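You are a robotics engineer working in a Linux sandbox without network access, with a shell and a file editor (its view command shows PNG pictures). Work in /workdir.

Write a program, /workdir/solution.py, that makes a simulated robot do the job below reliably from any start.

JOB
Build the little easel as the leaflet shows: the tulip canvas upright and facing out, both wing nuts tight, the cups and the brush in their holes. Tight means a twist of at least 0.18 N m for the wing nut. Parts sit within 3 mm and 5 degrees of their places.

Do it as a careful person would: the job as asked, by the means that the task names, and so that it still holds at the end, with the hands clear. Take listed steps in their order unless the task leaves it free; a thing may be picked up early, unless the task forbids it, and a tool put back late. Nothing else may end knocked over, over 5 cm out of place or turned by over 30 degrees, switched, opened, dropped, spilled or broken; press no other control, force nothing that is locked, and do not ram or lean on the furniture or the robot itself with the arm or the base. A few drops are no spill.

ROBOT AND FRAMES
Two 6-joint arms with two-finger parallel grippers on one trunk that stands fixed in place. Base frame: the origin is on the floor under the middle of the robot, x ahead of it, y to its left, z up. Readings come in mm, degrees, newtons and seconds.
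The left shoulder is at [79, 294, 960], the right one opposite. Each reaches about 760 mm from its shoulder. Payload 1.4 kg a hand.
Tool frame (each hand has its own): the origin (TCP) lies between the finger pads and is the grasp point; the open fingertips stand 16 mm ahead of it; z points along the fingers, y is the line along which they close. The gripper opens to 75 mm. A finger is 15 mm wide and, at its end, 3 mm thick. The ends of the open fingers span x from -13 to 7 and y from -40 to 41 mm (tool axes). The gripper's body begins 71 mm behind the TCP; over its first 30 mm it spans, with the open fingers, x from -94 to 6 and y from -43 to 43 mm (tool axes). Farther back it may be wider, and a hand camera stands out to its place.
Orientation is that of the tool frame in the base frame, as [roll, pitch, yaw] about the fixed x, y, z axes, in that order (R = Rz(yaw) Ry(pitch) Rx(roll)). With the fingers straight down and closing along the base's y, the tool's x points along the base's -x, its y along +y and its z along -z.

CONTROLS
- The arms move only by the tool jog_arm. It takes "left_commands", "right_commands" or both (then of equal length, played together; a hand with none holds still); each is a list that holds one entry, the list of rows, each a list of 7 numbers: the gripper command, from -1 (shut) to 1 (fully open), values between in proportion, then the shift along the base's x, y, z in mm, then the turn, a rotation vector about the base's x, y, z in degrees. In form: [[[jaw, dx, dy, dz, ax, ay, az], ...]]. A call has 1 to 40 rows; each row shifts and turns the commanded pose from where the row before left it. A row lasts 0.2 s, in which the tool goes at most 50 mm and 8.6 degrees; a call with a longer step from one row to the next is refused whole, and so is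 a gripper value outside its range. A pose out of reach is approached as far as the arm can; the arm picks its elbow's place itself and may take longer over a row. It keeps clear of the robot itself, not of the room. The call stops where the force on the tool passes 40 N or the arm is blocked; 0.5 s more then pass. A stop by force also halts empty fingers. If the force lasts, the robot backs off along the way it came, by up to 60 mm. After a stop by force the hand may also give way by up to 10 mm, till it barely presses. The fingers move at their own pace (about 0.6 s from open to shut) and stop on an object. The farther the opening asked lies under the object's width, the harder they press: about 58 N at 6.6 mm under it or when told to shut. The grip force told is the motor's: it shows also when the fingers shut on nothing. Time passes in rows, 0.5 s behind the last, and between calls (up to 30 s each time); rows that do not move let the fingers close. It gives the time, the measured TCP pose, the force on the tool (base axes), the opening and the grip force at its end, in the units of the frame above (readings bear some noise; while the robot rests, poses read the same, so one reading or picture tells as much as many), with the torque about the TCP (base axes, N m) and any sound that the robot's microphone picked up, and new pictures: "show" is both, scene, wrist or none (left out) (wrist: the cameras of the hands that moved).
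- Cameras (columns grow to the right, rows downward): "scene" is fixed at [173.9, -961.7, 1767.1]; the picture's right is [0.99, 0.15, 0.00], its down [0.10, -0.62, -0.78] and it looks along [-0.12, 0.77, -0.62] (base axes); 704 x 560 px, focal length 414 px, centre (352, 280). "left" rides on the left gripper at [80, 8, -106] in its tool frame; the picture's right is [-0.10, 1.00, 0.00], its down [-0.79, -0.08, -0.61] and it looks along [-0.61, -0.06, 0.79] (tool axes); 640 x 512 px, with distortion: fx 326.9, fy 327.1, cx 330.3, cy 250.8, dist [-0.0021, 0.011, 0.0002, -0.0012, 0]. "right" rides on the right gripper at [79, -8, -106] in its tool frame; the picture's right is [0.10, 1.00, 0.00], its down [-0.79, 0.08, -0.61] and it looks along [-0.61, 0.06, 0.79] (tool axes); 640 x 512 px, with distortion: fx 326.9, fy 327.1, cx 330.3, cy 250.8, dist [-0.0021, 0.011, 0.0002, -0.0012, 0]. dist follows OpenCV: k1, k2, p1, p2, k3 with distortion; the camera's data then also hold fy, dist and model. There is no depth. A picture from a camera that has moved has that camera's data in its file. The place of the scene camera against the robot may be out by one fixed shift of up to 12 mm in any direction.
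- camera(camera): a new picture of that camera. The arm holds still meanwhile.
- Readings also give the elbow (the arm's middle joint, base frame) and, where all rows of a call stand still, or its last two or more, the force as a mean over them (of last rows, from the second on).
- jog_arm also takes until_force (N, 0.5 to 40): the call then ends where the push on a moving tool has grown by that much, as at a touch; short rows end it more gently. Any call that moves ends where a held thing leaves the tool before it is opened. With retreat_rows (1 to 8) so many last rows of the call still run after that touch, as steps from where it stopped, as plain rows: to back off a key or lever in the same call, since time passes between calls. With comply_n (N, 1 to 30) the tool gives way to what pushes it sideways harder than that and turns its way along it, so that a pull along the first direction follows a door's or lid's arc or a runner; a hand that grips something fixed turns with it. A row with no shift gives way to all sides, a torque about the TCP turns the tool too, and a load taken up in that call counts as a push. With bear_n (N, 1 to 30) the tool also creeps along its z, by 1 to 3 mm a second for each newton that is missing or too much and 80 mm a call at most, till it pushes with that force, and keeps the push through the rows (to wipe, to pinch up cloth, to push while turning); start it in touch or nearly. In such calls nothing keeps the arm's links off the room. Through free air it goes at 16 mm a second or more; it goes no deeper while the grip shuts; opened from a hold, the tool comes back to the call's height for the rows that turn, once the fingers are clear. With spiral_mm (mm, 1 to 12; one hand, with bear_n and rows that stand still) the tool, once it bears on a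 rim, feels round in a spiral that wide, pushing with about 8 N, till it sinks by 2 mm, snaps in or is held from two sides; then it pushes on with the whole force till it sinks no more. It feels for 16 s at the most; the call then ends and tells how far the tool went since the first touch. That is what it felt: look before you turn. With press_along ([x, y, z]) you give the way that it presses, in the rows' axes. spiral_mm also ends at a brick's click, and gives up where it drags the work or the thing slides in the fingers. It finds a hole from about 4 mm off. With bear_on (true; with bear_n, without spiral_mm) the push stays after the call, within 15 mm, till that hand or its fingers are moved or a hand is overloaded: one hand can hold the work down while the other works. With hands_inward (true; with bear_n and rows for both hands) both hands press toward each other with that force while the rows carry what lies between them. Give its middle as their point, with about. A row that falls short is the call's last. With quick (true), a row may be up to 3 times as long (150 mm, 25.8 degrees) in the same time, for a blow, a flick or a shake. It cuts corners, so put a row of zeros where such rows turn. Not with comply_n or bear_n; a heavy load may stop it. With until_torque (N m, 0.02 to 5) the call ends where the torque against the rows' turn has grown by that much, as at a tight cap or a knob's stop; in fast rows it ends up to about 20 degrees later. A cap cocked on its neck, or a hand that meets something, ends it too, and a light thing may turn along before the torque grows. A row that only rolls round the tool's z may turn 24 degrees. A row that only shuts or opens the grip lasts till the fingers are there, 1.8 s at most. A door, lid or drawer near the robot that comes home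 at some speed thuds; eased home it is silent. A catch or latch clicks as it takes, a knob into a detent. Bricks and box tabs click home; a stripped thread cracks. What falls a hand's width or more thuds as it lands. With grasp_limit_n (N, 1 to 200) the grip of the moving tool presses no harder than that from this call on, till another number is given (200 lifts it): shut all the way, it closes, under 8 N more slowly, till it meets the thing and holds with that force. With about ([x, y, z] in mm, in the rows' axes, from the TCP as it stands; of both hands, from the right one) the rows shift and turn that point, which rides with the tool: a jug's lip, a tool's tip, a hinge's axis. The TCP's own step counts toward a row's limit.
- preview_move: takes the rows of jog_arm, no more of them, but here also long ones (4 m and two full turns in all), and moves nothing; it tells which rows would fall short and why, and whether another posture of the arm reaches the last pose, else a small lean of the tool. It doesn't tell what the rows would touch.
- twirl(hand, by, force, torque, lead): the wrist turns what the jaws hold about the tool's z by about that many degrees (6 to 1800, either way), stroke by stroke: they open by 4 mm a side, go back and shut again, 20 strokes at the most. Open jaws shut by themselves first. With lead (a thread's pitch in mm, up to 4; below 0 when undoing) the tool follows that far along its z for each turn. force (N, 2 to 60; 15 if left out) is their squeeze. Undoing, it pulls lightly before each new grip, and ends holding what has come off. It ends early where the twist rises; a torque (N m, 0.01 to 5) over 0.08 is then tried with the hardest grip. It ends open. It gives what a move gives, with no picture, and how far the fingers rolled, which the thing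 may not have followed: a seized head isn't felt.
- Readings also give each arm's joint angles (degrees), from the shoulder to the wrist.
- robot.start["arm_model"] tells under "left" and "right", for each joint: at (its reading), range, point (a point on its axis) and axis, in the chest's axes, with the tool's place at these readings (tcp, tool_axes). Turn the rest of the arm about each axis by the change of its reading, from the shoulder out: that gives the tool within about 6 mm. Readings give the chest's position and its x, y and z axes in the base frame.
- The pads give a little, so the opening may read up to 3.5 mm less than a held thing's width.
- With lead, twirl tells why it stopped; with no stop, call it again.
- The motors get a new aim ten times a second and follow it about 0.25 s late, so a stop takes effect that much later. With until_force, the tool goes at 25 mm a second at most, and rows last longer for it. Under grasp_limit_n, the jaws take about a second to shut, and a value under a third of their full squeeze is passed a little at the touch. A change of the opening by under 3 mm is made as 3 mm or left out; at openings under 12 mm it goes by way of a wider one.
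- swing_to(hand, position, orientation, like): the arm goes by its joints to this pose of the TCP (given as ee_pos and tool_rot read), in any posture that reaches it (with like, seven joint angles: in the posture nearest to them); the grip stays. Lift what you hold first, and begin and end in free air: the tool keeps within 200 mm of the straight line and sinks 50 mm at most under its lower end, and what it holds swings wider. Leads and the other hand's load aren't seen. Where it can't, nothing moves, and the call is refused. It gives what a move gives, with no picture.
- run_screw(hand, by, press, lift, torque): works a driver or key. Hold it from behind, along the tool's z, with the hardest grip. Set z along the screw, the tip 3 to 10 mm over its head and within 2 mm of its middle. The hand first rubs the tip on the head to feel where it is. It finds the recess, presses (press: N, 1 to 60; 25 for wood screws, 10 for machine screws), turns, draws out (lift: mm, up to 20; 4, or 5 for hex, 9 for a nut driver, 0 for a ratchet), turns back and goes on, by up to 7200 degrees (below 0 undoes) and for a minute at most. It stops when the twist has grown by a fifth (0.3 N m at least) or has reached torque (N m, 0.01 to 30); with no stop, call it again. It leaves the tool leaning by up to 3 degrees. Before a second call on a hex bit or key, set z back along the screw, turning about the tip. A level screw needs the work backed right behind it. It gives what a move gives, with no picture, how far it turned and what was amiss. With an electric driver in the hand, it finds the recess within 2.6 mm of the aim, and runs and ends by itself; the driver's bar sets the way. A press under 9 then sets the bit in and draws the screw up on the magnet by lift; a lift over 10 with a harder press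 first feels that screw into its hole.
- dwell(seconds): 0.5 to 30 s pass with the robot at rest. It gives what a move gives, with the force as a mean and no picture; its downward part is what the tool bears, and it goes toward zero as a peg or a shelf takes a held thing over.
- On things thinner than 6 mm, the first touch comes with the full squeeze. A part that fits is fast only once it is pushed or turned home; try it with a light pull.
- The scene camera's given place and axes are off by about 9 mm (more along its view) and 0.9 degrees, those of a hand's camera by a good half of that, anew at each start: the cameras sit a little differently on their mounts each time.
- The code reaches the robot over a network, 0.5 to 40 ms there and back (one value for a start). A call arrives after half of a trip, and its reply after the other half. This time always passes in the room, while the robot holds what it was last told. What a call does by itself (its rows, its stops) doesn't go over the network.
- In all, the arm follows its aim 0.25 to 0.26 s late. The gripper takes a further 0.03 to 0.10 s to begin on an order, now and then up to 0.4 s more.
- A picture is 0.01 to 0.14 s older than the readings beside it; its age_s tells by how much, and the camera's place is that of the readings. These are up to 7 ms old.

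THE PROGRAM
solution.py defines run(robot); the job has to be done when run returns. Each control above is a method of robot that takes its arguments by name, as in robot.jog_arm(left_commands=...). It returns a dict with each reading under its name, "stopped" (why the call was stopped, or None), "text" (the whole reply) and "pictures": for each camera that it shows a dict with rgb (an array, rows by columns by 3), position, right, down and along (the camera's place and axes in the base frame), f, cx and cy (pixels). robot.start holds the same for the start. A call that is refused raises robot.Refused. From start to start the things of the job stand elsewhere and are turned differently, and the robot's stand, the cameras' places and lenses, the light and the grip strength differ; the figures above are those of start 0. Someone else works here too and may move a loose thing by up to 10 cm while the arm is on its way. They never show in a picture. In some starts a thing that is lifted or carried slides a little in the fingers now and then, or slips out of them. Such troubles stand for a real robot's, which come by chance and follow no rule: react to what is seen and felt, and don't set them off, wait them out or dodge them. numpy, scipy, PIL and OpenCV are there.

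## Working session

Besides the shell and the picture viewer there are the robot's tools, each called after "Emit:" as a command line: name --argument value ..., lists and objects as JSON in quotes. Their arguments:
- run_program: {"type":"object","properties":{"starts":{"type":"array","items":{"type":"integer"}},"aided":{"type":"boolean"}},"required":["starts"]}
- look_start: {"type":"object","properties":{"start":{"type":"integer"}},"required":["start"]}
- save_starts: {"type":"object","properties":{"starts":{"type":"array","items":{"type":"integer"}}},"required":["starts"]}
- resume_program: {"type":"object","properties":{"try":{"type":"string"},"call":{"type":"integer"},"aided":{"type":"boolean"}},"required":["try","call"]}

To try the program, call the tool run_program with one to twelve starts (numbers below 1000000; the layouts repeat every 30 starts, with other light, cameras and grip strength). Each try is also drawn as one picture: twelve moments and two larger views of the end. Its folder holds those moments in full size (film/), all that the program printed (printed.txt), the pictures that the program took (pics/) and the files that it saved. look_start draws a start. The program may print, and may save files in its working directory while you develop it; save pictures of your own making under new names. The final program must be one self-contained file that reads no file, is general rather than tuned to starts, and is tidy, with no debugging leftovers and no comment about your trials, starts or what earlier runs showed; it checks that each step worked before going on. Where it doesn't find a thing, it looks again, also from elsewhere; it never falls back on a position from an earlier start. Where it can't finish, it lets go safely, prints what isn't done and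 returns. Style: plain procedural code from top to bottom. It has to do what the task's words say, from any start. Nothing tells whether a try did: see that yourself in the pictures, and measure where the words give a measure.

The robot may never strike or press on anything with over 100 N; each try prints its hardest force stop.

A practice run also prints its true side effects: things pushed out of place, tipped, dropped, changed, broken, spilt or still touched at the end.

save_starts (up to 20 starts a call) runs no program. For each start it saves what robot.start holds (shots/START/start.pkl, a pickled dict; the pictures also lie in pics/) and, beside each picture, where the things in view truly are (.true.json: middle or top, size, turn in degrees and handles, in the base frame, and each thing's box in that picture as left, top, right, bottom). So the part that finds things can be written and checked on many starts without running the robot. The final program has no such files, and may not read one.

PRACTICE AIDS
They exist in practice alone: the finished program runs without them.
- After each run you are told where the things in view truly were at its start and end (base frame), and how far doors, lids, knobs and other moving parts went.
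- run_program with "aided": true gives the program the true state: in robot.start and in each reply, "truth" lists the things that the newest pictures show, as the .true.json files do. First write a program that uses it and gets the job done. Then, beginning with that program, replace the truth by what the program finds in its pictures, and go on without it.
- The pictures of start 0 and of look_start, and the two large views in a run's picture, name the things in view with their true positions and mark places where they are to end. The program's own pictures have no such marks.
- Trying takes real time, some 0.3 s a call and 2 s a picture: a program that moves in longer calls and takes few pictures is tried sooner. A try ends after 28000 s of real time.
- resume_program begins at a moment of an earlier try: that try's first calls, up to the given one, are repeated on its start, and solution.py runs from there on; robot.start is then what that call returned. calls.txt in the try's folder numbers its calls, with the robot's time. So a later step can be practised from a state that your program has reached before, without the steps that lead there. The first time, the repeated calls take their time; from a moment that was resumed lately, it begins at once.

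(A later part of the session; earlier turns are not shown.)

```bash
cd /workdir && cat src/kin.py src/vis.py
```

```text
import functools
import itertools

import cv2
import numpy as np
from scipy.spatial import ConvexHull
from scipy.spatial.transform import Rotation

GAMMA = 2.2
TABLE = 740.0
UP = np.array([0.0, 0.0, 1.0])
DOWN = np.diag([-1.0, 1.0, -1.0])
SIDE = {'left': 1.0, 'right': -1.0}
OTHER = {'left': 'right', 'right': 'left'}
Q_LOW = np.array([-148.0, -88.0, 2.0, -88.0, 2.0, -118.0])
Q_HIGH = np.array([173.0, 118.0, 175.0, 88.0, 178.0, 118.0])
STIFFNESS = np.array([1.4, 1.4, 1.4, 0.175, 0.175, 0.175])
WRIST = np.array([-44.0, 0.0, -166.3])
S = {}


# ---------------------------------------------------------------- rigid motions (mm, degrees; all take stacks)

def unit(v):
    v = np.asarray(v, float)
    return v / (np.linalg.norm(v, axis=-1, keepdims=True) + 1e-12)


def norm(v):
    return np.linalg.norm(v, axis=-1)


def rot(v):
    return Rotation.from_rotvec(np.array(v, float), degrees=True).as_matrix()


def rotvec(R):
    return Rotation.from_matrix(np.array(R)).as_rotvec(degrees=True)


def about(axis, angle):
    a = np.radians(angle)
    i, j = (axis + 1) % 3, (axis + 2) % 3
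    T = np.zeros(np.shape(a) + (4, 4))
    T[..., axis, axis] = T[..., 3, 3] = 1
    T[..., i, i] = T[..., j, j] = np.cos(a)
    T[..., j, i] = np.sin(a)
    T[..., i, j] = -np.sin(a)
    return T


rx, ry, rz = (functools.partial(about, axis) for axis in range(3))


def frame(p=(0, 0, 0), R=np.eye(3)):
    T = np.zeros(np.broadcast_shapes(np.shape(p)[:-1], np.shape(R)[:-2]) + (4, 4))
    T[..., :3, :3], T[..., :3, 3], T[..., 3, 3] = R, p, 1
    return T


def shift(x=0.0, y=0.0, z=0.0):
    return frame(np.stack(np.broadcast_arrays(x, y, z), -1))


def inv(T):
    R = np.swapaxes(T[..., :3, :3], -1, -2)
    return frame(-(R @ T[..., :3, 3:])[..., 0], R)


def apply(T, P):
    P = np.asarray(P, float)
    return P @ np.swapaxes(T[..., :3, :3], -1, -2) + (T[..., :3, 3] if P.ndim == 1 or T.ndim == 2 else T[..., None, :3, 3])


def twist(x):
    return frame(x[..., :3], rot(x[..., 3:]))


def untwist(T):
    return np.concatenate([T[..., :3, 3], rotvec(T[..., :3, :3])], -1)


def adjoint(T):
    """Turns a small shift and turn in the frame T into one in the frame that T is given in."""
    R = T[:3, :3]
    return np.block([[R, np.radians(np.cross(T[:3, 3], R.T).T)], [np.zeros((3, 3)), R]])


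def gap(A, B):
    """The shift and the turn, both in the outer frame's axes, that take A to B."""
    return np.concatenate([B[..., :3, 3] - A[..., :3, 3], rotvec(B[..., :3, :3] @ np.swapaxes(A[..., :3, :3], -1, -2))], -1)


def between(A, B, count):
    d = gap(A, B) * np.arange(1, count + 1)[:, None] / count
    return frame(A[:3, 3] + d[:, :3], rot(d[:, 3:]) @ A[:3, :3])


def yaw_of(T):
    return np.degrees(np.arctan2(T[..., 1, 0], T[..., 0, 0]))


def wrap(angle, period=360.0):
    return (angle + period / 2) % period - period / 2


# ---------------------------------------------------------------- the arms

def chain(hand, q):
    """The frames of the six joints and of the tool."""
    s = SIDE[hand]
    links = [shift(60, 300 * s, 960) @ rz(-s * q[..., 0])]
    for step in (shift(20) @ ry(q[..., 1]), shift(z=264) @ ry(q[..., 2] - 90), shift(245, 0, 60) @ ry(q[..., 3] - 90),
                 shift(z=-74) @ rx(s * (q[..., 4] - 90)), rz(s * q[..., 5]), frame([-44, 0, -166.3], DOWN)):
        links.append(links[-1] @ step)
    return links


def forward(hand, q):
    return chain(hand, q)[-1]


def joints(hand, T):
    """The joint angles for a tool pose, and how far (degrees) they stay inside their limits."""
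    s = SIDE[hand]
    w = apply(T, WRIST) - [60, 300 * s, 960]
    head = np.degrees(np.arctan2(w[..., 1], w[..., 0]))
    M = (rz(-head) @ T)[..., :3, :3] @ DOWN
    pitch = np.arctan2(M[..., 0, 2], M[..., 2, 2])
    side = np.degrees(np.arcsin(np.clip(-M[..., 1, 2], -1, 1)))
    roll = np.degrees(np.arctan2(M[..., 1, 0], M[..., 1, 1]))
    r = np.hypot(w[..., 0], w[..., 1]) - 20 + 74 * np.sin(pitch)
    z = w[..., 2] + 74 * np.cos(pitch)
    d, fore = np.hypot(r, z), np.hypot(245, 60)
    bend = np.arccos(np.clip((d * d - 264 ** 2 - fore ** 2) / (2 * 264 * fore), -1, 1))
    q2 = np.degrees(np.arctan2(r, z) - np.arctan2(fore * np.sin(bend), 264 + fore * np.cos(bend)))
    q3 = np.degrees(bend + np.arctan2(60, 245))
    q = np.stack([-s * head, q2, q3, np.degrees(pitch) + 180 - q2 - q3, 90 + s * side, s * roll], -1)
    return q, (512 - d) * 0.5


def joint_axes(hand, links):
    s = SIDE[hand]
    picks = ((2, -s), (1, 1), (1, 1), (1, 1), (0, s), (2, s))
    return np.stack([sign * link[..., :3, k] for link, (k, sign) in zip(links, picks)], -2)


def weight_torques(hand, q):
    """The torques (N m) that the arm's own weight puts on its joints."""
    links = chain(hand, q)
    at = np.stack([link[..., :3, 3] for link in links[:6]], -2)
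    masses = [((at[..., j, :] + at[..., j + 1, :]) / 2, kg, j) for j, kg in ((1, 1.4), (2, 1.0), (3, 0.45))]
    moment = 0
    for centre, kg, last in masses + [(apply(links[6], [-40, 0, -100]), 0.9, 5)]:
        moment = moment + np.cross(centre[..., None, :] - at, -0.00981 * kg * UP) * (np.arange(6) <= last)[:, None]
    return (joint_axes(hand, links) * moment).sum(-1)


# An arm's errors: 6 joint offsets, 6 joint compliances, the shoulder's shift and the camera's shift and turn.
ARM_USUAL = np.array([0] * 6 + [0, 0.02, 0.08, 0.45, 0.45, 0] + [0] * 9)
ARM_SPREAD = np.array([0.5, 0.8, 0.8, 2, 1.5, 3] + [1e-3, 0.02, 0.08, 0.2, 0.3, 1e-3] + [6, 3, 3] + [0.4, 0.4, 0.7, 0.2, 0.2, 0.15])


def true_joints(hand, q):
    errors = S['errors'][hand]
    return q + errors[:6] + errors[6:12] * weight_torques(hand, q + errors[:6])


def true_pose(hand, q):
    """Where the tool truly is when the motors read q."""
    return frame(S['errors'][hand][12:15]) @ forward(hand, true_joints(hand, q))


def solve_arm(hand, T):
    """The motors' readings that truly put the tool at T, and their slack to the limits."""
    errors = S['errors'][hand]
    q, stretch = joints(hand, frame(-errors[12:15]) @ T)
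    q = q - errors[:6] - errors[6:12] * weight_torques(hand, q)
    return q, np.minimum(np.minimum(q - Q_LOW, Q_HIGH - q).min(-1), stretch)


def camera_pose(hand, q):
    return true_pose(hand, q) @ S['mount'][hand] @ twist(S['errors'][hand][15:])


def solid(points):
    """A convex body: its corners and its bounding planes."""
    points = np.asarray(points, float)
    hull = ConvexHull(points)
    return {'corners': points[hull.vertices], 'planes': np.unique(hull.equations.round(4), axis=0)}


def outline(corners, closed=True):
    corners = np.asarray(corners, float)
    count = len(corners) if closed else len(corners) - 1
    return {'lines': [(corners[i], corners[(i + 1) % len(corners)]) for i in range(count)]}


def window(x0, x1, y0, y1, z):
    return outline([(x0, y0, z), (x1, y0, z), (x1, y1, z), (x0, y1, z)])


def block(x0, x1, y0, y1, z0, z1):
    posts = [(np.array([x, y, z0], float), np.array([x, y, z1], float)) for x in (x0, x1) for y in (y0, y1)]
    return {'solids': [solid([p for post in posts for p in post])],
            'lines': window(x0, x1, y0, y1, z0)['lines'] + window(x0, x1, y0, y1, z1)['lines'] + posts}


def prism(corners, offset):
    """A flat convex outline pulled out by offset."""
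    near, far = np.asarray(corners, float), np.asarray(corners, float) + offset
    return {'solids': [solid(np.vstack([near, far]))], 'lines': outline(near)['lines'] + outline(far)['lines']}


def circle(centre, axis, radius, count):
    u = unit(np.cross(axis, [0.6, 0.8, 0] if abs(axis[2]) > 0.5 else [0, 0, 1]))
    v = np.cross(unit(axis), u)
    a = np.arange(count)[:, None] * 2 * np.pi / count
    return np.asarray(centre, float) + radius * (np.cos(a) * u + np.sin(a) * v), np.cos(a) * v - np.sin(a) * u


def ring(centre, radius, axis=(0, 0, 1)):
    return {'rings': [(centre, axis, radius)]}


def rod(a, b, radius, ends=(0, 1)):
    a, b = np.asarray(a, float), np.asarray(b, float)
    axis = unit(b - a)
    return {'solids': [solid(np.vstack([circle(c, axis, radius, 14)[0] for c in (a, b)]))],
            'rings': [((a, b)[i], axis, radius) for i in ends], 'rods': [(a, b, radius)]}


def shape(step, *pieces):
    """Joins pieces into a model and samples its edges every step mm."""
    model = {key: [x for piece in pieces for x in piece.get(key, [])] for key in ('solids', 'lines', 'rings', 'rods')}
    points, tangents, ids = [], [], []
    for a, b in model['lines']:
        length = np.linalg.norm(b - a)
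        margin = min(1.5, 0.3 * length)
        t = np.linspace(margin, length - margin, int(np.clip(length / step, 4, 30)))[:, None]
        points.append(a + t * unit(b - a))
        tangents.append(unit(b - a) + 0 * t)
    for centre, axis, radius in model['rings']:
        p, t = circle(centre, axis, radius, int(np.clip(6.3 * radius / step, 16, 48)))
        points.append(p)
        tangents.append(t)
    model['ids'] = np.concatenate([np.full(len(p), i) for i, p in enumerate(points)])
    model.update(points=np.vstack(points), tangents=np.vstack(tangents), step=step)
    return model


def joined(*members):
    """One model made of (model, pose) pairs."""
    return {'points': np.vstack([apply(T, model['points']) for model, T in members]),
            'tangents': np.vstack([model['tangents'] @ T[:3, :3].T for model, T in members]),
            'ids': np.concatenate([model['ids'] + 100 * k for k, (model, T) in enumerate(members)]), 'step': 2,
            'solids': [solid(apply(T, body['corners'])) for model, T in members for body in model['solids']],
            'rods': [(apply(T, a), apply(T, b), radius) for model, T in members for a, b, radius in model['rods']]}


def hidden(points, eye, solids, margin):
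    """Which points a solid (grown by margin) hides from the eye; all in the solids' frame."""
    out = np.zeros(len(points), bool)
    for body in solids:
        n, d = body['planes'][:, :3], body['planes'][:, 3] - margin
        start = eye @ n.T + d
        rate = (points - eye) @ n.T
        rate[np.abs(rate) < 1e-9] = 1e-9
        t = -start / rate
        enter = np.where(rate < 0, t, 0).max(1)
        leave = np.where(rate > 0, t, 1).min(1)
        out |= np.maximum(enter, 0) < np.minimum(leave, 1)
    return out


def project(view, P):
    x, y = P[..., 0] / np.maximum(P[..., 2], 1), P[..., 1] / np.maximum(P[..., 2], 1)
    k1, k2, p1, p2, k3 = view['dist']
    r2 = np.minimum(x * x + y * y, 3)
    g = 1 + r2 * (k1 + r2 * (k2 + r2 * k3))
    return np.stack([view['cx'] + view['fx'] * (x * g + 2 * p1 * x * y + p2 * (r2 + 2 * x * x)),
                     view['cy'] + view['fy'] * (y * g + 2 * p2 * x * y + p1 * (r2 + 2 * y * y))], -1)


def sample(image, uv):
    flat = uv.reshape(-1, 2).astype(np.float32)
    size = len(flat)
    flat = np.vstack([flat, np.zeros((-size % 1000, 2), np.float32)]).reshape(-1, 1000, 2)
    out = cv2.remap(image, flat, None, cv2.INTER_LINEAR, borderMode=cv2.BORDER_REPLICATE)
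    return out.reshape(-1, *image.shape[2:])[:size].reshape(*uv.shape[:-1], *image.shape[2:])


def make_view(picture):
    rgb = np.asarray(picture['rgb'], np.float32)
    smooth = cv2.GaussianBlur(rgb, (0, 0), 0.7)
    light = (smooth / 255) ** GAMMA
    level = cv2.GaussianBlur(light.mean(2), (0, 0), 2.5)[..., None] + 0.16 ** GAMMA
    gx = cv2.Scharr(light, -1, 1, 0) / 32 / level / GAMMA
    gy = cv2.Scharr(light, -1, 0, 1) / 32 / level / GAMMA
    return {'rgb': smooth, 'gx': gx, 'gy': gy, 'fx': picture['f'], 'fy': picture.get('fy', picture['f']),
            'cx': picture['cx'], 'cy': picture['cy'], 'dist': picture.get('dist', np.zeros(5)),
            'blocked': np.zeros(rgb.shape[:2], np.uint8)}


def contour(view, model, C, others=()):
    """The model's visible edge points and tangents (model frame) for its pose C in the camera's frame."""
    eye = inv(C)[:3, 3]
    points, tangents, ids = [model['points']], [model['tangents']], [model['ids']]
    for k, (a, b, radius) in enumerate(model['rods']):
        axis, length = unit(b - a), np.linalg.norm(b - a)
        away = (eye - a) - axis * ((eye - a) @ axis)
        c = min(radius / (np.linalg.norm(away) + 1e-9), 1)
        t = np.linspace(1, length - 1, int(np.clip(length / model['step'], 5, 30)))[:, None]
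        for sign in (-1, 1):
            points.append(a + t * axis + radius * (c * unit(away) + sign * np.sqrt(1 - c * c) * np.cross(axis, unit(away))))
            tangents.append(axis + 0 * t)
            ids.append(np.full(len(t), 1000 + 2 * k + (sign > 0)))
    points, tangents, ids = np.vstack(points), np.vstack(tangents), np.concatenate(ids)
    P = apply(C, points)
    uv = project(view, P)
    height, width = view['blocked'].shape
    keep = (P[:, 2] > 20) & (uv > 4).all(1) & (uv < [width - 5, height - 5]).all(1)
    keep &= np.linalg.norm(np.cross(tangents, unit(points - eye)), axis=1) > 0.2
    keep[keep] = ~hidden(points[keep], eye, model['solids'], -0.15)
    for other, D in others:
        back = inv(D)
        keep[keep] = ~hidden(apply(back, P[keep]), back[:3, 3], other['solids'], other.get('margin', -0.15))
    keep[keep] = view['blocked'][uv[keep, 1].astype(int), uv[keep, 0].astype(int)] == 0
    return points[keep], tangents[keep], ids[keep]


def image_edges(view, C, points, tangents):
    uv = project(view, apply(C, points))
    along = unit(project(view, apply(C, points + 0.2 * tangents)) - uv)
    return uv, np.stack([-along[:, 1], along[:, 0]], 1)


def strength(view, uv, normal):
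    gx, gy = sample(view['gx'], uv), sample(view['gy'], uv)
    nx, ny = normal[..., :1], normal[..., 1:]
    across = np.sqrt(((gx * nx + gy * ny) ** 2).mean(-1))
    along = np.sqrt(((gy * nx - gx * ny) ** 2).mean(-1))
    return across, along


def find_edges(view, uv, normal, reach):
    """For each point the offsets (px) and weights of the picture's edges along its normal."""
    s = np.arange(-reach - 1, reach + 1.01, 1.0)
    across, along = strength(view, uv[:, None] + s[:, None] * normal[:, None], normal[:, None])
    a, b, c = across[:, :-2], across[:, 1:-1], across[:, 2:]
    peak = (b > a) & (b >= c) & (b > 1.5 * along[:, 1:-1])
    offsets = s[1:-1] + np.clip(0.5 * (a - c) / np.minimum(a - 2 * b + c, -1e-9), -0.5, 0.5)
    return offsets, peak * np.clip((b - 0.012) / 0.07, 0, 1)


def slope(view, C, points, normal):
    """How the points' offsets along their normals change with a shift (mm) and turn (deg) in the model's frame."""
    P = apply(C, points)
    gx, gy = view['fx'] * normal[:, 0] / P[:, 2], view['fy'] * normal[:, 1] / P[:, 2]
    g = np.stack([gx, gy, -(gx * P[:, 0] + gy * P[:, 1]) / P[:, 2]], 1) @ C[:3, :3]
    return np.hstack([g, np.radians(np.cross(points, g))])


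def best_shift(view, model, C, reach, others=()):
    """Moves the model across the picture by up to reach px to where its edges find most support."""
    points, tangents, _ = contour(view, model, C, others)
    if len(points) < 8:
        return C
    pick = slice(None, None, max(1, len(points) // 150))
    uv, normal = image_edges(view, C, points[pick], tangents[pick])
    s = np.arange(-reach, reach + 0.1, 1.5)
    shifts = np.stack(np.meshgrid(s, s), -1).reshape(-1, 2)
    across, along = strength(view, uv + shifts[:, None], normal)
    score = np.clip(across - along, 0, 0.1).mean(1) * (1 - 0.15 * (shifts ** 2).sum(1) / reach ** 2)
    du, dv = shifts[score.argmax()]
    middle = apply(C, points.mean(0))
    goal = middle + np.array([du / view['fx'], dv / view['fy'], 0]) * middle[2]
    axis = np.cross(unit(middle), unit(goal))
    return frame(R=rot(np.degrees(axis))) @ C


def fit(view, model, C, spread, others=(), widths=(4, 2.5, 1.5, 1, 0.8), prior=None):
    """Fits the model's pose in the camera's frame to the picture's edges; spread is the prior's (mm, deg)."""
    prior = C if prior is None else prior
    hold = np.diag(1 / np.square(spread)) if np.ndim(spread) == 1 else spread
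    result = {'C': C, 'support': 0.0, 'count': 0, 'info': np.zeros((6, 6))}
    for width in widths:
        points, tangents, ids = contour(view, model, C, others)
        if len(points) < 8:
            return result
        uv, normal = image_edges(view, C, points, tangents)
        offsets, weights = find_edges(view, uv, normal, int(2.5 * width + 1))
        J = slope(view, C, points, normal)
        away = untwist(inv(prior) @ C)
        x = np.zeros(6)
        for _ in range(4):
            w = weights * np.exp(-0.5 * ((offsets - (J @ x)[:, None]) / width) ** 2)
            total = w.sum(1)
            goal = (w * offsets).sum(1) / (total + 1e-9)
            trust = total / (total + 0.3)
            info = (J * trust[:, None]).T @ J / 2.0
            x = np.linalg.solve(info + hold, J.T @ (trust * goal) / 2.0 - hold @ away)
        C = C @ twist(x)
    near = (np.minimum(2 * weights, 1) * (np.abs(offsets - (J @ x)[:, None]) < 1.3)).max(1)
    return {'C': C, 'support': near.mean(), 'count': len(points), 'info': info,
            'ids': ids, 'miss': goal - J @ x, 'trust': trust, 'J': J, 'points': points}


def cover(view, model, C, grow=0, mask=None):
    """The picture's pixels that the model's bodies cover."""
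    mask = np.zeros(view['blocked'].shape, np.uint8) if mask is None else mask
    own = np.zeros_like(mask)
    for body in model['solids']:
        P = apply(C, body['corners'])
        if P[:, 2].min() > 5:
            uv = np.clip(project(view, P), -2000, 2500)
            cv2.fillConvexPoly(own, cv2.convexHull(np.round(uv * 4).astype(np.int32)), 1, shift=2)
    if grow:
        kernel = cv2.getStructuringElement(cv2.MORPH_ELLIPSE, (2 * abs(grow) + 1,) * 2)
        own = cv2.dilate(own, kernel) if grow > 0 else cv2.erode(own, kernel)
    return mask | own


def fit_views(items, C, spread, widths=(3, 2, 1.5, 1, 0.8)):
    """Fits one pose to several (view, model) pairs."""
    prior, hold = C, np.diag(1 / np.square(spread))
    for width in widths:
        results = [fit(view, model, C, spread, widths=(width,)) for view, model in items]
        info = sum(r['info'] for r in results)
        pull = sum((r['info'] + hold) @ untwist(inv(C) @ r['C']) for r in results)
        C = C @ twist(np.linalg.solve(info + hold, pull - hold @ untwist(inv(prior) @ C)))
    return C, np.mean([r['support'] for r in results])


def find_mount(hand, views):
    """Where the hand's camera truly sits, from the fingers' outline at several openings."""
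    C = inv(mount(hand))
    across, deep = np.arange(-11, 11.1, 1.0), np.arange(-21, 21.1, 1.5)
    shifts = np.stack(np.meshgrid(across, across, deep), -1).reshape(-1, 3)
    items = [(view, finger_edges(hand, view['opening'])) for view in views]
    score = 0
    for view, model in items:
        points, tangents = model['points'][::4], model['tangents'][::4]
        normal = image_edges(view, C, points, tangents)[1]
        a, b = strength(view, project(view, apply(C, points) + shifts[:, None]), normal)
        score = score + np.clip(a - b, 0, 0.15).mean(1)
    C, support = fit_views(items, frame(shifts[score.argmax()]) @ C, [3, 3, 3, 0.5, 0.5, 0.5])
    return inv(C), support
```

```bash
cd /workdir && cat src/models.py src/parts.py src/devlog.py
```

```text
def mount(hand):
    """The hand camera's nominal pose in the tool frame."""
    s = SIDE[hand]
    along, right = unit([-0.6096, -0.0598 * s, 0.7905]), unit([-0.0977 * s, 0.9952, 0])
    right = unit(right - along * (right @ along))
    return frame([80, 8 * s, -106], np.array([right, np.cross(along, right), along]).T)


def finger_edges(hand, opening):
    """The fingers' outline as the hand's own camera sees it."""
    both = [[(5.4, 3.14, 14), (5.4, 7.55, -11), (5.6, 22.75, -48)], [(5.5, 0.3, 15.3), (6, 2.7, 15.3)],
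            [(1.5, 0, 15.3), (-5, 0, 16.15), (-13.7, 0, 7), (-19.9, 0.1, 0), (-30.1, 0.85, -11), (-39.9, 1.5, -22)]]
    one = [[(-39.9, 1.5, -22), (-51.4, 2.2, -35)], [(3.5, 24.93, -61.6), (-14.5, 24.8, -61.7)]]
    other = [[(3.55, 24.8, -54), (3.3, 24.95, -70)], [(5, -29, -62.85), (5, -8, -62.85)]]
    return shape(2.5, *[outline((np.array(line) + [0, opening / 2, 0]) * [1, s * SIDE[hand], 1], False)
                        for s, lines in ((-1, both + one), (1, both + other)) for line in lines])


@functools.lru_cache(200)
def gripper(opening):
    """The hand as convex bodies in the tool frame."""
    levels = [(16, -5, 3), (-11, -30, 7.6), (-35, -51.5, 17.5), (-48, -66, 23), (-62, -94, 25), (-76, -94, 25)]
    solids = []
    for s in (-1, 1):
        for pair in zip(levels, levels[1:]):
            solids.append(solid([(x, s * (opening / 2 + y), z) for z, back, thick in pair for x in (back, 5.6) for y in (0, thick)]))
    solids += block(-94, 6, -44, 44, -100, -62.5)['solids'] + block(-90, -12, -32, 32, -200, -100)['solids']
    return {'solids': solids}


@functools.lru_cache(200)
def bulky(opening, hand):
    """The hand with its camera and wrist, as it hides things from the other camera."""
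    y = 8 * SIDE[hand]
    extra = block(68, 108, y - 18, y + 18, -138, -92)['solids'] + block(-12, 70, y - 14, y + 14, -136, -108)['solids']
    return {'solids': gripper(opening)['solids'] + extra + block(-130, 0, -45, 45, -290, -135)['solids'], 'margin': 1.2}


POSTS = (-55.0, 55.0)
BASE = shape(4, block(-125, 125, -80, 80, -23, 0), *[window(x - 6.25, x + 6.25, 28.75, 41.25, 0) for x in POSTS],
             ring((-45, -50, 0), 17.5), ring((45, -50, 0), 17.5), ring((103, -48, 0), 5.55))
UPRIGHT = shape(2, block(-5.7, 5.7, -5.8, 5.8, -18, 0), block(-7.7, 7.7, -23.7, 23.7, 0.2, 7.6), block(-7.8, 7.8, -7.8, 7.8, 0.2, 159.9),
                rod((0, 0, 160), (0, 0, 183), 2.7, ()), ring((0, -7.85, 22), 3.7, (0, 1, 0)), ring((0, 7.85, 22), 3.7, (0, 1, 0)))
PEG = shape(1.2, block(-6.8, 6.8, -21.9, 0, -6.8, 6.8), rod((0, 0, 0), (0, 20, 0), 2.8, (1,)))
LEDGE = shape(3, block(-94.9, 94.9, -12, 15.1, 0.3, 25.8), block(-94.9, 94.9, -35.6, -25.4, 0.3, 25.8),
              {'solids': block(-94.9, 94.9, -35, 15, 0.3, 13)['solids']}, window(-94.9, 94.9, -25.4, -12, 13),
              *[window(x - 8.55, x + 8.55, -8.55, 8.55, 25.8) for x in POSTS])
CLAMP = shape(3, block(-71.9, 71.9, -42.6, 13.5, 0.3, 11.8), *[window(x - 8.7, x + 8.7, -8.7, 8.7, 11.8) for x in POSTS])
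CROSSBAR = shape(3, block(-71.9, 71.9, -10.9, 10.9, 0.5, 11.8), *[ring((x, 0, 11.8), 3.64) for x in POSTS])
WING = np.array([(7, 2), (13, 5), (15, 13), (14, 15.7), (11, 16.5), (8, 14), (7, 10)])
NUT = shape(1, rod((0, 0, 0), (0, 0, 9.5), 6.9), ring((0, 0, 9.5), 3.14),
            *[prism([(s * x, -1.75, z) for x, z in WING], (0, 3.5, 0)) for s in (-1, 1)])
WASHER = shape(1, rod((0, 0, 0), (0, 0, 2), 10), ring((0, 0, 2), 3.4))
CUP = shape(2, rod((0, 0, 0), (0, 0, 42), 16.5), ring((0, 0, 42), 14.5))
BRUSH = shape(2, rod((0, 0, 0), (0, 0, 82), 4.8), {'solids': rod((0, 0, 82), (0, 0, 130), 4.5)['solids']})
CANVAS = shape(3, block(-75, 75, -6, 6, 0, 90))
STAND = shape(3, block(-50, 50, -21, -7, 0, 18), block(-50, 50, 7, 21, 0, 18), {'solids': block(-72, 72, -12, 12, 0, 5)['solids']})
RACK = shape(2, block(-22, 22, -20, 20, 0, 30), block(-22, 22, -120, -20, 0, 8), block(-18, 18, -60.3, -49.7, 8, 16),
             block(-18, 18, -105.3, -94.7, 8, 16), {'solids': block(-12, 12, -142, 42, 0, 6)['solids']})


def grips(spots, yaws, pitches, width, lying=np.eye(4), best=0):
    """Ways to hold a part: the tool's pose in the part's frame, the width held and a cost.

    A spot is (x, y, height of the lowest fingertip corner, cost); with a pitch over 0 the hand leans to its camera's side.
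    """
    found = []
    for (x, y, z, cost), yaw, pitch in itertools.product(spots, yaws, pitches):
        p = np.radians(pitch)
        z = z + 6 * np.cos(p) + max(7 * np.sin(p), -3.5 * np.sin(p))
        pose = inv(lying) @ shift(x, y, z) @ rz(yaw) @ ry(-pitch) @ frame(R=DOWN) @ inv(PAD)
        found.append({'pose': pose, 'width': width, 'cost': cost + ((pitch - best) / 45) ** 2})
    return found


def spins(turn, step, about_point=(0, 0, 0)):
    return frame(about_point) @ turn(np.arange(0, 360, step)) @ inv(frame(about_point))


PAD = shift(-1.5, 0, 10)
PITCHES = (-32, -24, -16, -8, 0, 10, 20, 30, 38, 45, 51)
LYING = shift(z=7.8) @ ry(90)
ONLY = np.eye(4)[None]

# For each kind of part: its model, how it rests on the table, the turns that leave it the same, and the ways to hold it.
KINDS = {
    'base': dict(model=BASE, weight=6.5, middle=(0, 0, -12), rest=shift(z=26), same=ONLY,
                 grips=grips([(0, -50, -11, 0)], (90, -90), PITCHES[1:-1], 55, best=10)),
    'upright': dict(model=UPRIGHT, weight=0.33, middle=(0, 0, 70), rest=LYING, same=spins(rz, 180),
                    grips=grips([(z, 0, 2.5, abs(z - 70) / 80) for z in (45, 70, 95)], (0, 180), PITCHES + (42, 48), 15.6, LYING)),
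    'peg': dict(model=PEG, weight=0.03, middle=(0, -9, 0), rest=shift(z=7), same=spins(ry, 90),
                grips=grips([(0, -13, -4.8, 0)], (90, -90), PITCHES + (48,), 13.8)),
    'ledge': dict(model=LEDGE, weight=1.3, middle=(0, -10, 12), rest=shift(), same=ONLY,
                  grips=grips([(x, -10.3, 9, abs(x) / 60) for x in (-78, -72, -35, 0, 35, 72, 78)], (0, 180), PITCHES + (48,), 50.8)),
    'canvas': dict(model=CANVAS, weight=0.6, middle=(0, 0, 45), rest=shift(z=5), same=ONLY,
                   grips=grips([(x, 0, 68, abs(x) / 40) for x in (-30, -20, -10, 0, 10, 20, 30)], (0, 180), PITCHES, 12)),
    'clamp': dict(model=CLAMP, weight=0.62, middle=(0, -15, 6), rest=shift(), same=ONLY,
                  grips=grips([(x, -14.6, 2.5, abs(x) / 30) for x in (-25, -12, 0, 12, 25)], (0, 180), PITCHES, 56)),
    'crossbar': dict(model=CROSSBAR, weight=0.25, middle=(0, 0, 6), rest=shift(), same=spins(rz, 180),
                     grips=grips([(x, 0, 2.5, abs(x) / 30) for x in (-25, -12, 0, 12, 25)], (0,), PITCHES, 22)),
    'washer': dict(model=WASHER, weight=0.04, middle=(0, 0, 1), rest=shift(), same=spins(rz, 10), grips=grips([(0, 0, -2.5, 0)], (0,), PITCHES[2:-2], 20, best=8)),
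    'nut': dict(model=NUT, weight=0.15, middle=(0, 0, 7), rest=shift(), same=spins(rz, 180), grips=grips([(0, 0, 2.5, 0)], (0,), PITCHES, 13.8, best=25)),
    'cup': dict(model=CUP, weight=0.15, middle=(0, 0, 20), rest=shift(), same=spins(rz, 15), grips=grips([(0, 0, 25, 0)], (0,), PITCHES, 33, best=15)),
    'brush': dict(model=BRUSH, weight=0.06, middle=(0, 0, 65), rest=shift(z=4), same=spins(rz, 15), grips=grips([(0, 0, 55, 0)], (0,), PITCHES, 9.6, best=30)),
}
import pickle, time, os
np.set_printoptions(precision=2,suppress=True,linewidth=220)
D={'n':0,'v':0,'log':None,'calls':[],'t0':time.process_time()}
def log(*a):
    if D['log'] is None: D['log']=open('log.txt','w')
    print(f"[{D['n']}]",*[round(float(x),2) if isinstance(x,(float,np.floating)) else x for x in a],file=D['log']); D['log'].flush()
def log_call(hand,part,options):
    D['n']+=1; r=S['now']
    with open('calls.pk','ab') as f: pickle.dump(dict(n=D['n'],hand=hand,aims=part[[0,-2,-1]],rows=len(part)-1,options=options,jaw=S['jaw'][hand],now={k:v for k,v in r.items() if k!='pictures'}),f)
    if r['stopped'] or 'reach' in r['text']: log('!!',hand,r['stopped'],[l for l in r['text'].split('\n') if 'reach' in l])
def log_view(view,reply):
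    D['n']+=1; view['n']=D['n']
    d={k:v for k,v in view.items() if k not in ('rgb','gx','gy','blocked')}; d['mount']=S['mount'][view['hand']]; d['truth']=D['truth']=reply.get('truth')
    with open('views.pk','ab') as f: pickle.dump(d,f)
def truth(name,hand=None):
    r=S['robot'].camera(camera=hand or 'scene'); D['n']+=1
    return [t for t in r.get('truth',[]) if t['name']==name]
def log_fit(view,name,model,result,others,delta):
    log('  fit',name,'n',result['count'],'sup',result['support'],delta)
    pts=contour(view,model,result['C'],others)[0]
    with open('fits.pk','ab') as f: pickle.dump(dict(n=view['n'],name=name,uv=project(view,apply(result['C'],pts)),C=result['C'],support=result['support']),f)
def checkpoint(**extra):
    with open('state_%d.pk'%D['n'],'wb') as f: pickle.dump(({k:v for k,v in S.items() if k not in('robot','now','views')},{k:v for k,v in S['now'].items() if k!='pictures'},extra),f)
def restore(robot,path):
    s,now,extra=pickle.load(open(path,'rb')); S.clear(); S.update(s); S['robot']=robot; S['now']=now; D['n']=int(path.split('_')[-1][:-3]); return extra
def log_truth(name=None):
    kinds={'base':'base','upright':'upright','peg':'peg','ledge':'canvas ledge','canvas':'tulip','clamp':'clamp','crossbar':'crossbar','washer':'washer','nut':'nut','cup':'cup','brush':'brush'}
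    tr=D.get('truth') or []; b=[t for t in tr if t['name']=='easel base']
    if b: D['base']=shift(*b[0]['centre'])@shift(z=13)@rz(b[0]['yaw'])
    if 'base' not in D: return
    for t in tr:
        if name is None or kinds[name.split()[0]] in t['name']:
            p=apply(inv(D['base']),t['centre'])
            if abs(p[0])<130 and abs(p[1])<85: log('  TRUTH',t['name'],p,'yaw',wrap(t['yaw']-yaw_of(D['base'])),'tilt',t['tilt'],t['foot_top_z'])
def restore_at(robot,run,n):
    import glob
    d=glob.glob('/workdir/runs/'+run+'*')[0]; k=max(k for k in [int(f.split('_')[-1][:-3]) for f in glob.glob(d+'/state_*.pk')] if k<=n); extra=restore(robot,d+'/state_%d.pk'%k); D['n']=n
    with open(d+'/calls.pk','rb') as f:
        while f.peek(1):
            c=pickle.load(f)
            if k<c['n']<=n: S['now']=c['now']; h=c['hand']; S['aim'][h]=c['aims'][-1]; S['jaw'][h]=c['jaw']; S['goal'][h]=tool(h)
    return extra
```

```bash
cd /workdir && cat src/ctl.py src/plan.py
```

```text
# ---------------------------------------------------------------- moving

class Trouble(Exception):
    """A step did not work out; the text says how."""


def reading(hand):
    now = S['now']
    return frame(now[hand + '_ee_pos'], Rotation.from_euler('xyz', now[hand + '_tool_rot'], degrees=True).as_matrix())


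def angles(hand):
    return joints(hand, reading(hand))[0]


def tool(hand):
    return true_pose(hand, angles(hand))


def opening(hand):
    return S['now'][hand + '_opening']


def send(hand, aims, width=None, **options):
    """Plays the aims (commanded poses) row by row. True if the call ran to its end."""
    if width is not None:
        S['jaw'][hand] = float(np.clip(width / 37.5 - 1, -1, 1))
    for first in range(0, len(aims), 40):
        part = np.concatenate([[S['aim'][hand]], aims[first:first + 40]])
        rows = [[S['jaw'][hand]] + row for row in gap(part[:-1], part[1:]).tolist()]
        S['now'] = S['robot'].jog_arm(**{hand + '_commands': [rows]}, **options)
        short = S['now']['stopped'] or 'out of reach' in S['now']['text']
        log_call(hand, part, options)
        S['aim'][hand] = reading(hand) if short else part[-1]
        check_hold(hand)
        if short:
            return False
    return True


def check_hold(hand):
    """Notes a part that has slipped out of the fingers as lying somewhere below them."""
    held = S['held']
    if held and held['hand'] == hand and (opening(hand) < held['width'] - 4 or 'left the tool' in str(S['now']['stopped'])):
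        pose = tool(hand) @ held['pose']
        S['things'][held['name']] = new_thing(held['kind'], shift(*pose[:2, 3], TABLE) @ rz(yaw_of(pose)) @ KINDS[held['kind']]['rest'])
        S['held'], S['goal'][hand] = None, tool(hand)
        raise Trouble('the ' + held['name'] + ' slipped out of the fingers')


def new_thing(kind, pose):
    return {'kind': kind, 'model': KINDS[kind]['model'], 'pose': pose}


def in_rows(hand, path, pace):
    """Cuts a path of joint angles into commanded poses, at most pace mm and degrees apart."""
    aims = [S['aim'][hand]]
    for a, b in zip([joints(hand, aims[0])[0]] + list(path[:-1]), path):
        count = int(np.abs(b - a).max() / 9) + 1
        while True:
            poses = np.concatenate([aims[-1:], forward(hand, np.linspace(a, b, count + 1)[1:])])
            steps = gap(poses[:-1], poses[1:])
            excess = max(norm(steps[:, :3]).max() / pace[0], norm(steps[:, 3:]).max() / pace[1])
            if excess <= 1:
                break
            count = int(count * excess) + 1
        aims += list(poses[1:])
    return np.array(aims[1:])


def set_grip(hand, width, rows=3, **options):
    send(hand, np.array([S['aim'][hand]] * rows), width, **options)


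def commanded(hand):
    return joints(hand, S['aim'][hand])[0]


def leverage(hand, q, point):
    """For each joint, the shift (m) of a point of the tool and its turn, per radian."""
    links = chain(hand, q)
    axes = joint_axes(hand, links)
    at = (links[6][..., :3, :3] * np.asarray(point, float)[..., None, :]).sum(-1) + links[6][..., :3, 3]
    arms = at[..., None, :] - np.stack([link[..., :3, 3] for link in links[:6]], -2)
    return np.concatenate([np.cross(axes, arms) / 1000, axes], -1)


def stiffness(hand, T, point, way):
    """The force (N) for each mm that a point of the tool, held in line, is commanded beyond a stop."""
    J = leverage(hand, solve_arm(hand, T)[0], point)[:, :3]
    return way @ np.linalg.solve(1000 * J.T @ (np.radians(1 / STIFFNESS)[:, None] * J), way)


def beyond(hand, q, push=(0, 0, 0), point=(0, 0, 0)):
    """The command with which the soft joints reach q, bear the load, and push (N) with a point of the tool."""
    loads, held = [(point, push)], S['held']
    if held and held['hand'] == hand:
        loads.append((apply(held['pose'], KINDS[held['kind']]['middle']), UP * held['weight']))
    torque = sum((leverage(hand, q, at)[..., :3] * np.asarray(force, float)[..., None, :]).sum(-1) for at, force in loads)
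    return np.clip(q + S['lag'][hand] + torque / STIFFNESS, Q_LOW + 0.5, Q_HIGH - 0.5)


def drive(hand, poses, push=(0, 0, 0), point=(0, 0, 0), pace=(30, 6), **options):
    """Takes the tool through true poses."""
    S['goal'][hand] = poses[-1]
    return send(hand, in_rows(hand, beyond(hand, solve_arm(hand, np.asarray(poses))[0], push, point), pace), **options)


def glide(hand, T, step=12.0, **options):
    """Goes straight to T, in rows of step mm at most."""
    way = gap(S['goal'][hand], T)
    count = int(max(norm(way[:3]) / step, norm(way[3:]) / 5)) + 1
    return drive(hand, between(S['goal'][hand], T, count), **options)


def off_by(hand, T, point):
    return apply(tool(hand), point) - apply(T, point)


def settle(hand, T, point=(0, 0, 0), within=1.0, way=UP, tries=4, **options):
    """Goes to T through free air and corrects till the point is within so many mm, twice that along the way."""
    offs = []
    for attempt in range(tries):
        glide(hand, T, **options)
        off = off_by(hand, T, point)
        offs.append(off)
        if norm(off - way * (off @ way) / 2) < within:
            break
        S['lag'][hand] += 0.5 * np.clip(solve_arm(hand, T)[0] - angles(hand), -2, 2)
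    log('  settle', *offs)


def felt(hand, point):
    """The force (N) and torque (N m) that the tool's point puts on what it touches."""
    q = angles(hand)
    return np.linalg.lstsq(leverage(hand, q, point), (commanded(hand) - beyond(hand, q)) * STIFFNESS, rcond=None)[0]


# ---------------------------------------------------------------- calibration

def look(hand):
    """A picture of the hand's camera, with the camera's pose and the hand itself masked out."""
    reply = S['robot'].camera(camera=hand)
    view = make_view(reply['pictures'][hand])
    view.update(hand=hand, q=angles(hand), opening=opening(hand))
    view['pose'] = camera_pose(hand, view['q'])
    view['blocked'] = cover(view, gripper(round(view['opening'])), inv(S['mount'][hand]), 3)
    log_view(view, reply)
    return view


def misses(sights, marks):
    out = np.zeros((len(sights), 6))
    for hand in SIDE:
        own = [i for i, sight in enumerate(sights) if sight['hand'] == hand]
        if own:
            q, C, mark = (np.array([sights[i][key] for i in own]) for key in ('q', 'C', 'mark'))
            out[own] = untwist(inv(marks[mark]) @ camera_pose(hand, q) @ C)
    return out


def note_sight(view, result, mark):
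    """Keeps a measured pose of something that stands still, for the arm's calibration."""
    slop = adjoint(inv(S['mount'][view['hand']] @ result['C'])) * [0.5, 0.5, 0.5, 0.12, 0.12, 0.12]
    spread = np.linalg.inv(result['info'] + np.eye(6) * 1e-3) + slop @ slop.T
    S['sights'].append({'hand': view['hand'], 'q': view['q'], 'C': result['C'], 'mark': mark,
                        'weight': np.linalg.inv(np.linalg.cholesky(spread))})


def calibrate():
    """Adjusts both arms' errors and the places of the things seen till all sights agree."""
    sights, size = S['sights'], len(ARM_USUAL)
    weights = np.array([sight['weight'] for sight in sights])
    own = np.array([sight['mark'] for sight in sights])
    for scale in (30, 8, 4, 3):
        marks = np.array(S['marks'])
        miss = misses(sights, marks)
        J = np.zeros((len(sights), 6, 2 * size + 3 * len(marks)))
        for k in range(size):
            for hand in SIDE:
                S['errors'][hand][k] += 0.01
            change = (misses(sights, marks) - miss) / 0.01
            for i, hand in enumerate(SIDE):
                S['errors'][hand][k] -= 0.01
                J[:, :, i * size + k] = change * np.array([sight['hand'] == hand for sight in sights])[:, None]
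        for k, step in enumerate(np.eye(3) * 0.01):
            J[np.arange(len(sights)), :, 2 * size + 3 * own + k] = (misses(sights, nudged(marks, step)) - miss) / 0.01
        miss = (weights @ miss[..., None])[..., 0]
        trust = 1 / np.sqrt(1 + (norm(miss) / scale) ** 2)
        J = ((weights @ J) * trust[:, None, None]).reshape(6 * len(sights), -1)
        hold = 1 / np.concatenate([ARM_SPREAD, ARM_SPREAD, np.full(3 * len(marks), 100.0)]) ** 2
        away = np.concatenate([S['errors'][hand] - ARM_USUAL for hand in SIDE] + [np.zeros(3 * len(marks))])
        step = -np.linalg.solve(J.T @ J + np.diag(hold), J.T @ (miss * trust[:, None]).ravel() + hold * away)
        for i, hand in enumerate(SIDE):
            S['errors'][hand] += step[i * size:(i + 1) * size]
        S['marks'] = list(nudged(marks, step[2 * size:].reshape(-1, 3)))
    log('calibrate', len(sights), np.sort(norm(miss))[[len(miss) // 2, -1]], *[S['errors'][hand].round(1) for hand in SIDE])


def nudged(T, step):
    """The pose slid over the table and turned about its own origin by step (x, y, yaw)."""
    step = np.asarray(step, float)
    return frame(T[..., :3, 3] + step * [1, 1, 0], (rz(step[..., 2]) @ T)[..., :3, :3])


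def begin(robot):
    S.clear()
    S.update(robot=robot, now=robot.start, sights=[], marks=[], jaw={hand: 1.0 for hand in SIDE},
             errors={hand: ARM_USUAL.copy() for hand in SIDE}, mount={hand: mount(hand) for hand in SIDE})
    S.update(aim={hand: reading(hand) for hand in SIDE}, goal={hand: tool(hand) for hand in SIDE},
             lag={hand: np.zeros(6) for hand in SIDE}, things={}, placed={}, held=None, blank={})


def find_camera(hand):
    views = []
    for width in (30, 50, 75):
        set_grip(hand, width, 4)
        views.append(look(hand))
        views[-1]['blocked'][:] = 0
    S['mount'][hand], support = find_mount(hand, views)
    S['blank'][hand] = {key: views[-1][key] for key in ('hand', 'fx', 'fy', 'cx', 'cy', 'dist')}
    S['blank'][hand]['blocked'] = cover(views[-1], gripper(75), inv(S['mount'][hand]), 3)
    log('mount', hand, untwist(inv(mount(hand)) @ S['mount'][hand]), support)


# ---------------------------------------------------------------- keeping clear

def bounds(model):
    """The model's bodies as boxes (low and high corner) in its own frame."""
    return np.array([(body['corners'].min(0), body['corners'].max(0)) for body in model['solids']])


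@functools.lru_cache(200)
def hand_balls(width):
    """The hand with its camera as balls (x, y, z, radius) in the tool frame."""
    rows = [(14.5, 1.5, -3.5, 2), (8, 2, -10, 3), (0, 2.8, -17, 3), (-10, 3.8, -25, 4), (-22, 6, -33, 3), (-35, 9, -41, 3),
            (-48, 11.5, -53, 3), (-66, 13, -80, 4)]
    balls = [(x, s * (width / 2 + r), z, r) for z, r, back, count in rows for x in np.linspace(back, 5.6 - r, count) for s in (-1, 1)]
    balls += [(x, y, -82, 21) for x in (-76, -44, -12) for y in (-27, 0, 27)]
    balls += [(-48, 0, -125, 40), (-46, 0, -160, 42), (0, 0, -122, 13), (25, 0, -122, 13), (50, 0, -122, 13)]
    return np.array(balls)


def fill(model, size=17.0):
    """Balls that cover a model."""
    balls = []
    for low, high in bounds(model):
        counts = np.ceil((high - low) / size).astype(int)
        cell = (high - low) / counts
        balls += [(*(low + cell * (np.array(i) + 0.5)), norm(cell) / 2) for i in np.ndindex(*counts)]
    return np.array(balls)


def arm_balls(hand, q, width, load=None):
    """The centres (stack, ball, xyz) and radii of the balls that make up the arm, its hand and its load."""
    links = frame(S['errors'][hand][12:15]) @ np.array(chain(hand, true_joints(hand, q)))
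    own = np.vstack([hand_balls(round(width)), [*apply(S['mount'][hand], (0, 0, -11)), 14]] + ([] if load is None else [load]))
    centres = [apply(links[6], own[:, :3]), apply(links[4], [(0, 0, 0), (52, 0, 0), (0, 0, 74)]),
               apply(links[2], [(0, 0, 0), (65, 0, 55), (125, 0, 60), (185, 0, 60)])]
    return np.concatenate(centres, -2), np.concatenate([own[:, 3], [42, 36, 45, 48, 42, 40, 40]])


def boxes_of(model, pose):
    return [(inv(pose), low, high) for low, high in bounds(model)]


def scenery(skip=()):
    """Boxes for the robot's stand and for the things on the table, but those named in skip."""
    boxes = [(np.eye(4), np.array(low, float), np.array(high, float)) for low, high in ROBOT]
    return boxes + [box for name, thing in S['things'].items() if name not in skip for box in boxes_of(thing['model'], thing['pose'])]


def arm_boxes(hand, q, width=75, load=None):
    centres, radii = arm_balls(hand, q, width, load)
    return [(np.eye(4), c - r, c + r) for c, r in zip(centres, radii) if r > 10]


def obstacles(hand):
    """All that an arm has to keep off just now, but the table top."""
    other = OTHER[hand]
    return scenery() + arm_boxes(other, angles(other), opening(other))


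def room(centres, radii, boxes, cap=40.0):
    """The least distance (at most cap) from each stack's balls to the boxes."""
    least = np.full(len(centres), cap)
    lows, highs = (centres - radii[:, None]).min(1) - cap, (centres + radii[:, None]).max(1) + cap
    for T, low, high in boxes:
        middle, half = apply(inv(T), (low + high) / 2), np.abs(T[:3, :3].T) @ (high - low) / 2
        near = np.nonzero(((middle + half > lows) & (middle - half < highs)).all(1))[0]
        if len(near):
            out = np.abs(apply(T, centres[near]) - (low + high) / 2) - (high - low) / 2
            distance = norm(np.maximum(out, 0)) + np.minimum(out.max(-1), 0) - radii
            least[near] = np.minimum(least[near], distance.min(1))
    return least


def clearance(hand, q, width, boxes, load=None, floor=TABLE):
    centres, radii = arm_balls(hand, q, width, load)
    height = centres[..., 2] - radii - floor
    return np.minimum(room(centres, radii, boxes), (height + np.where(radii < 4, 8, 0)).min(1))


def route(hand, start, goal, width, boxes, load=None):
    """Joint angles to pass on a free way from start to goal, or None. The room asked for grows away from both ends."""
    ends = np.array([start, goal])
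    tight = np.minimum(clearance(hand, ends, width, boxes, load, TABLE + 35) - 1.5, 3)
    places = true_pose(hand, ends)
    chance = np.random.default_rng(0)

    def free(path, most):
        q = np.vstack([np.linspace(a, b, int((np.abs(b - a) * LEVERS).sum() / 14) + 2) for a, b in zip([start] + path, path)])
        gone = norm(true_pose(hand, q)[:, None, :3, 3] - places[:, :3, 3])
        needed = np.minimum(most, (tight + np.where(tight < 0, 0.15, most / 150) * gone).min(1))
        return all((clearance(hand, q[some], width, boxes, load, TABLE + 35) >= needed[some]).all()
                   for some in (slice(None, None, 7), slice(None)))

    def beside(T, offset):
        return np.clip(solve_arm(hand, frame(offset) @ T)[0], Q_LOW + 4, Q_HIGH - 4)

    def ways():
        yield [goal]
        for level in np.arange(places[:, 2, 3].min() + 40, 1180, 40):
            yield [beside(T, UP * (level - T[2, 3])) for T in places if level > T[2, 3]] + [goal]
        for attempt in range(300):
            first, last = (beside(T, chance.uniform([-80, -60, 0], [30, 60, 150]) * chance.uniform(0.2, 1)) for T in places)
            middle = (first + last) / 2 + chance.normal(0, 1, 6) * [15, 15, 15, 20, 15, 20] - [0, 20, 0, 0, 0, 0]
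            yield [first, np.clip(middle, Q_LOW + 4, Q_HIGH - 4), last, goal]

    return next((path for most in (22, 12, 6) for path in ways() if free(path, most)), None)


LEVERS = np.array([7, 7, 6, 4, 3, 2])
ROBOT = [((-150, -446, 788), (172, 446, 868)), ((-60, -60, 860), (60, 60, 1800)),
         ((5, 245, 860), (115, 355, 1010)), ((5, -355, 860), (115, -245, 1010))]
```

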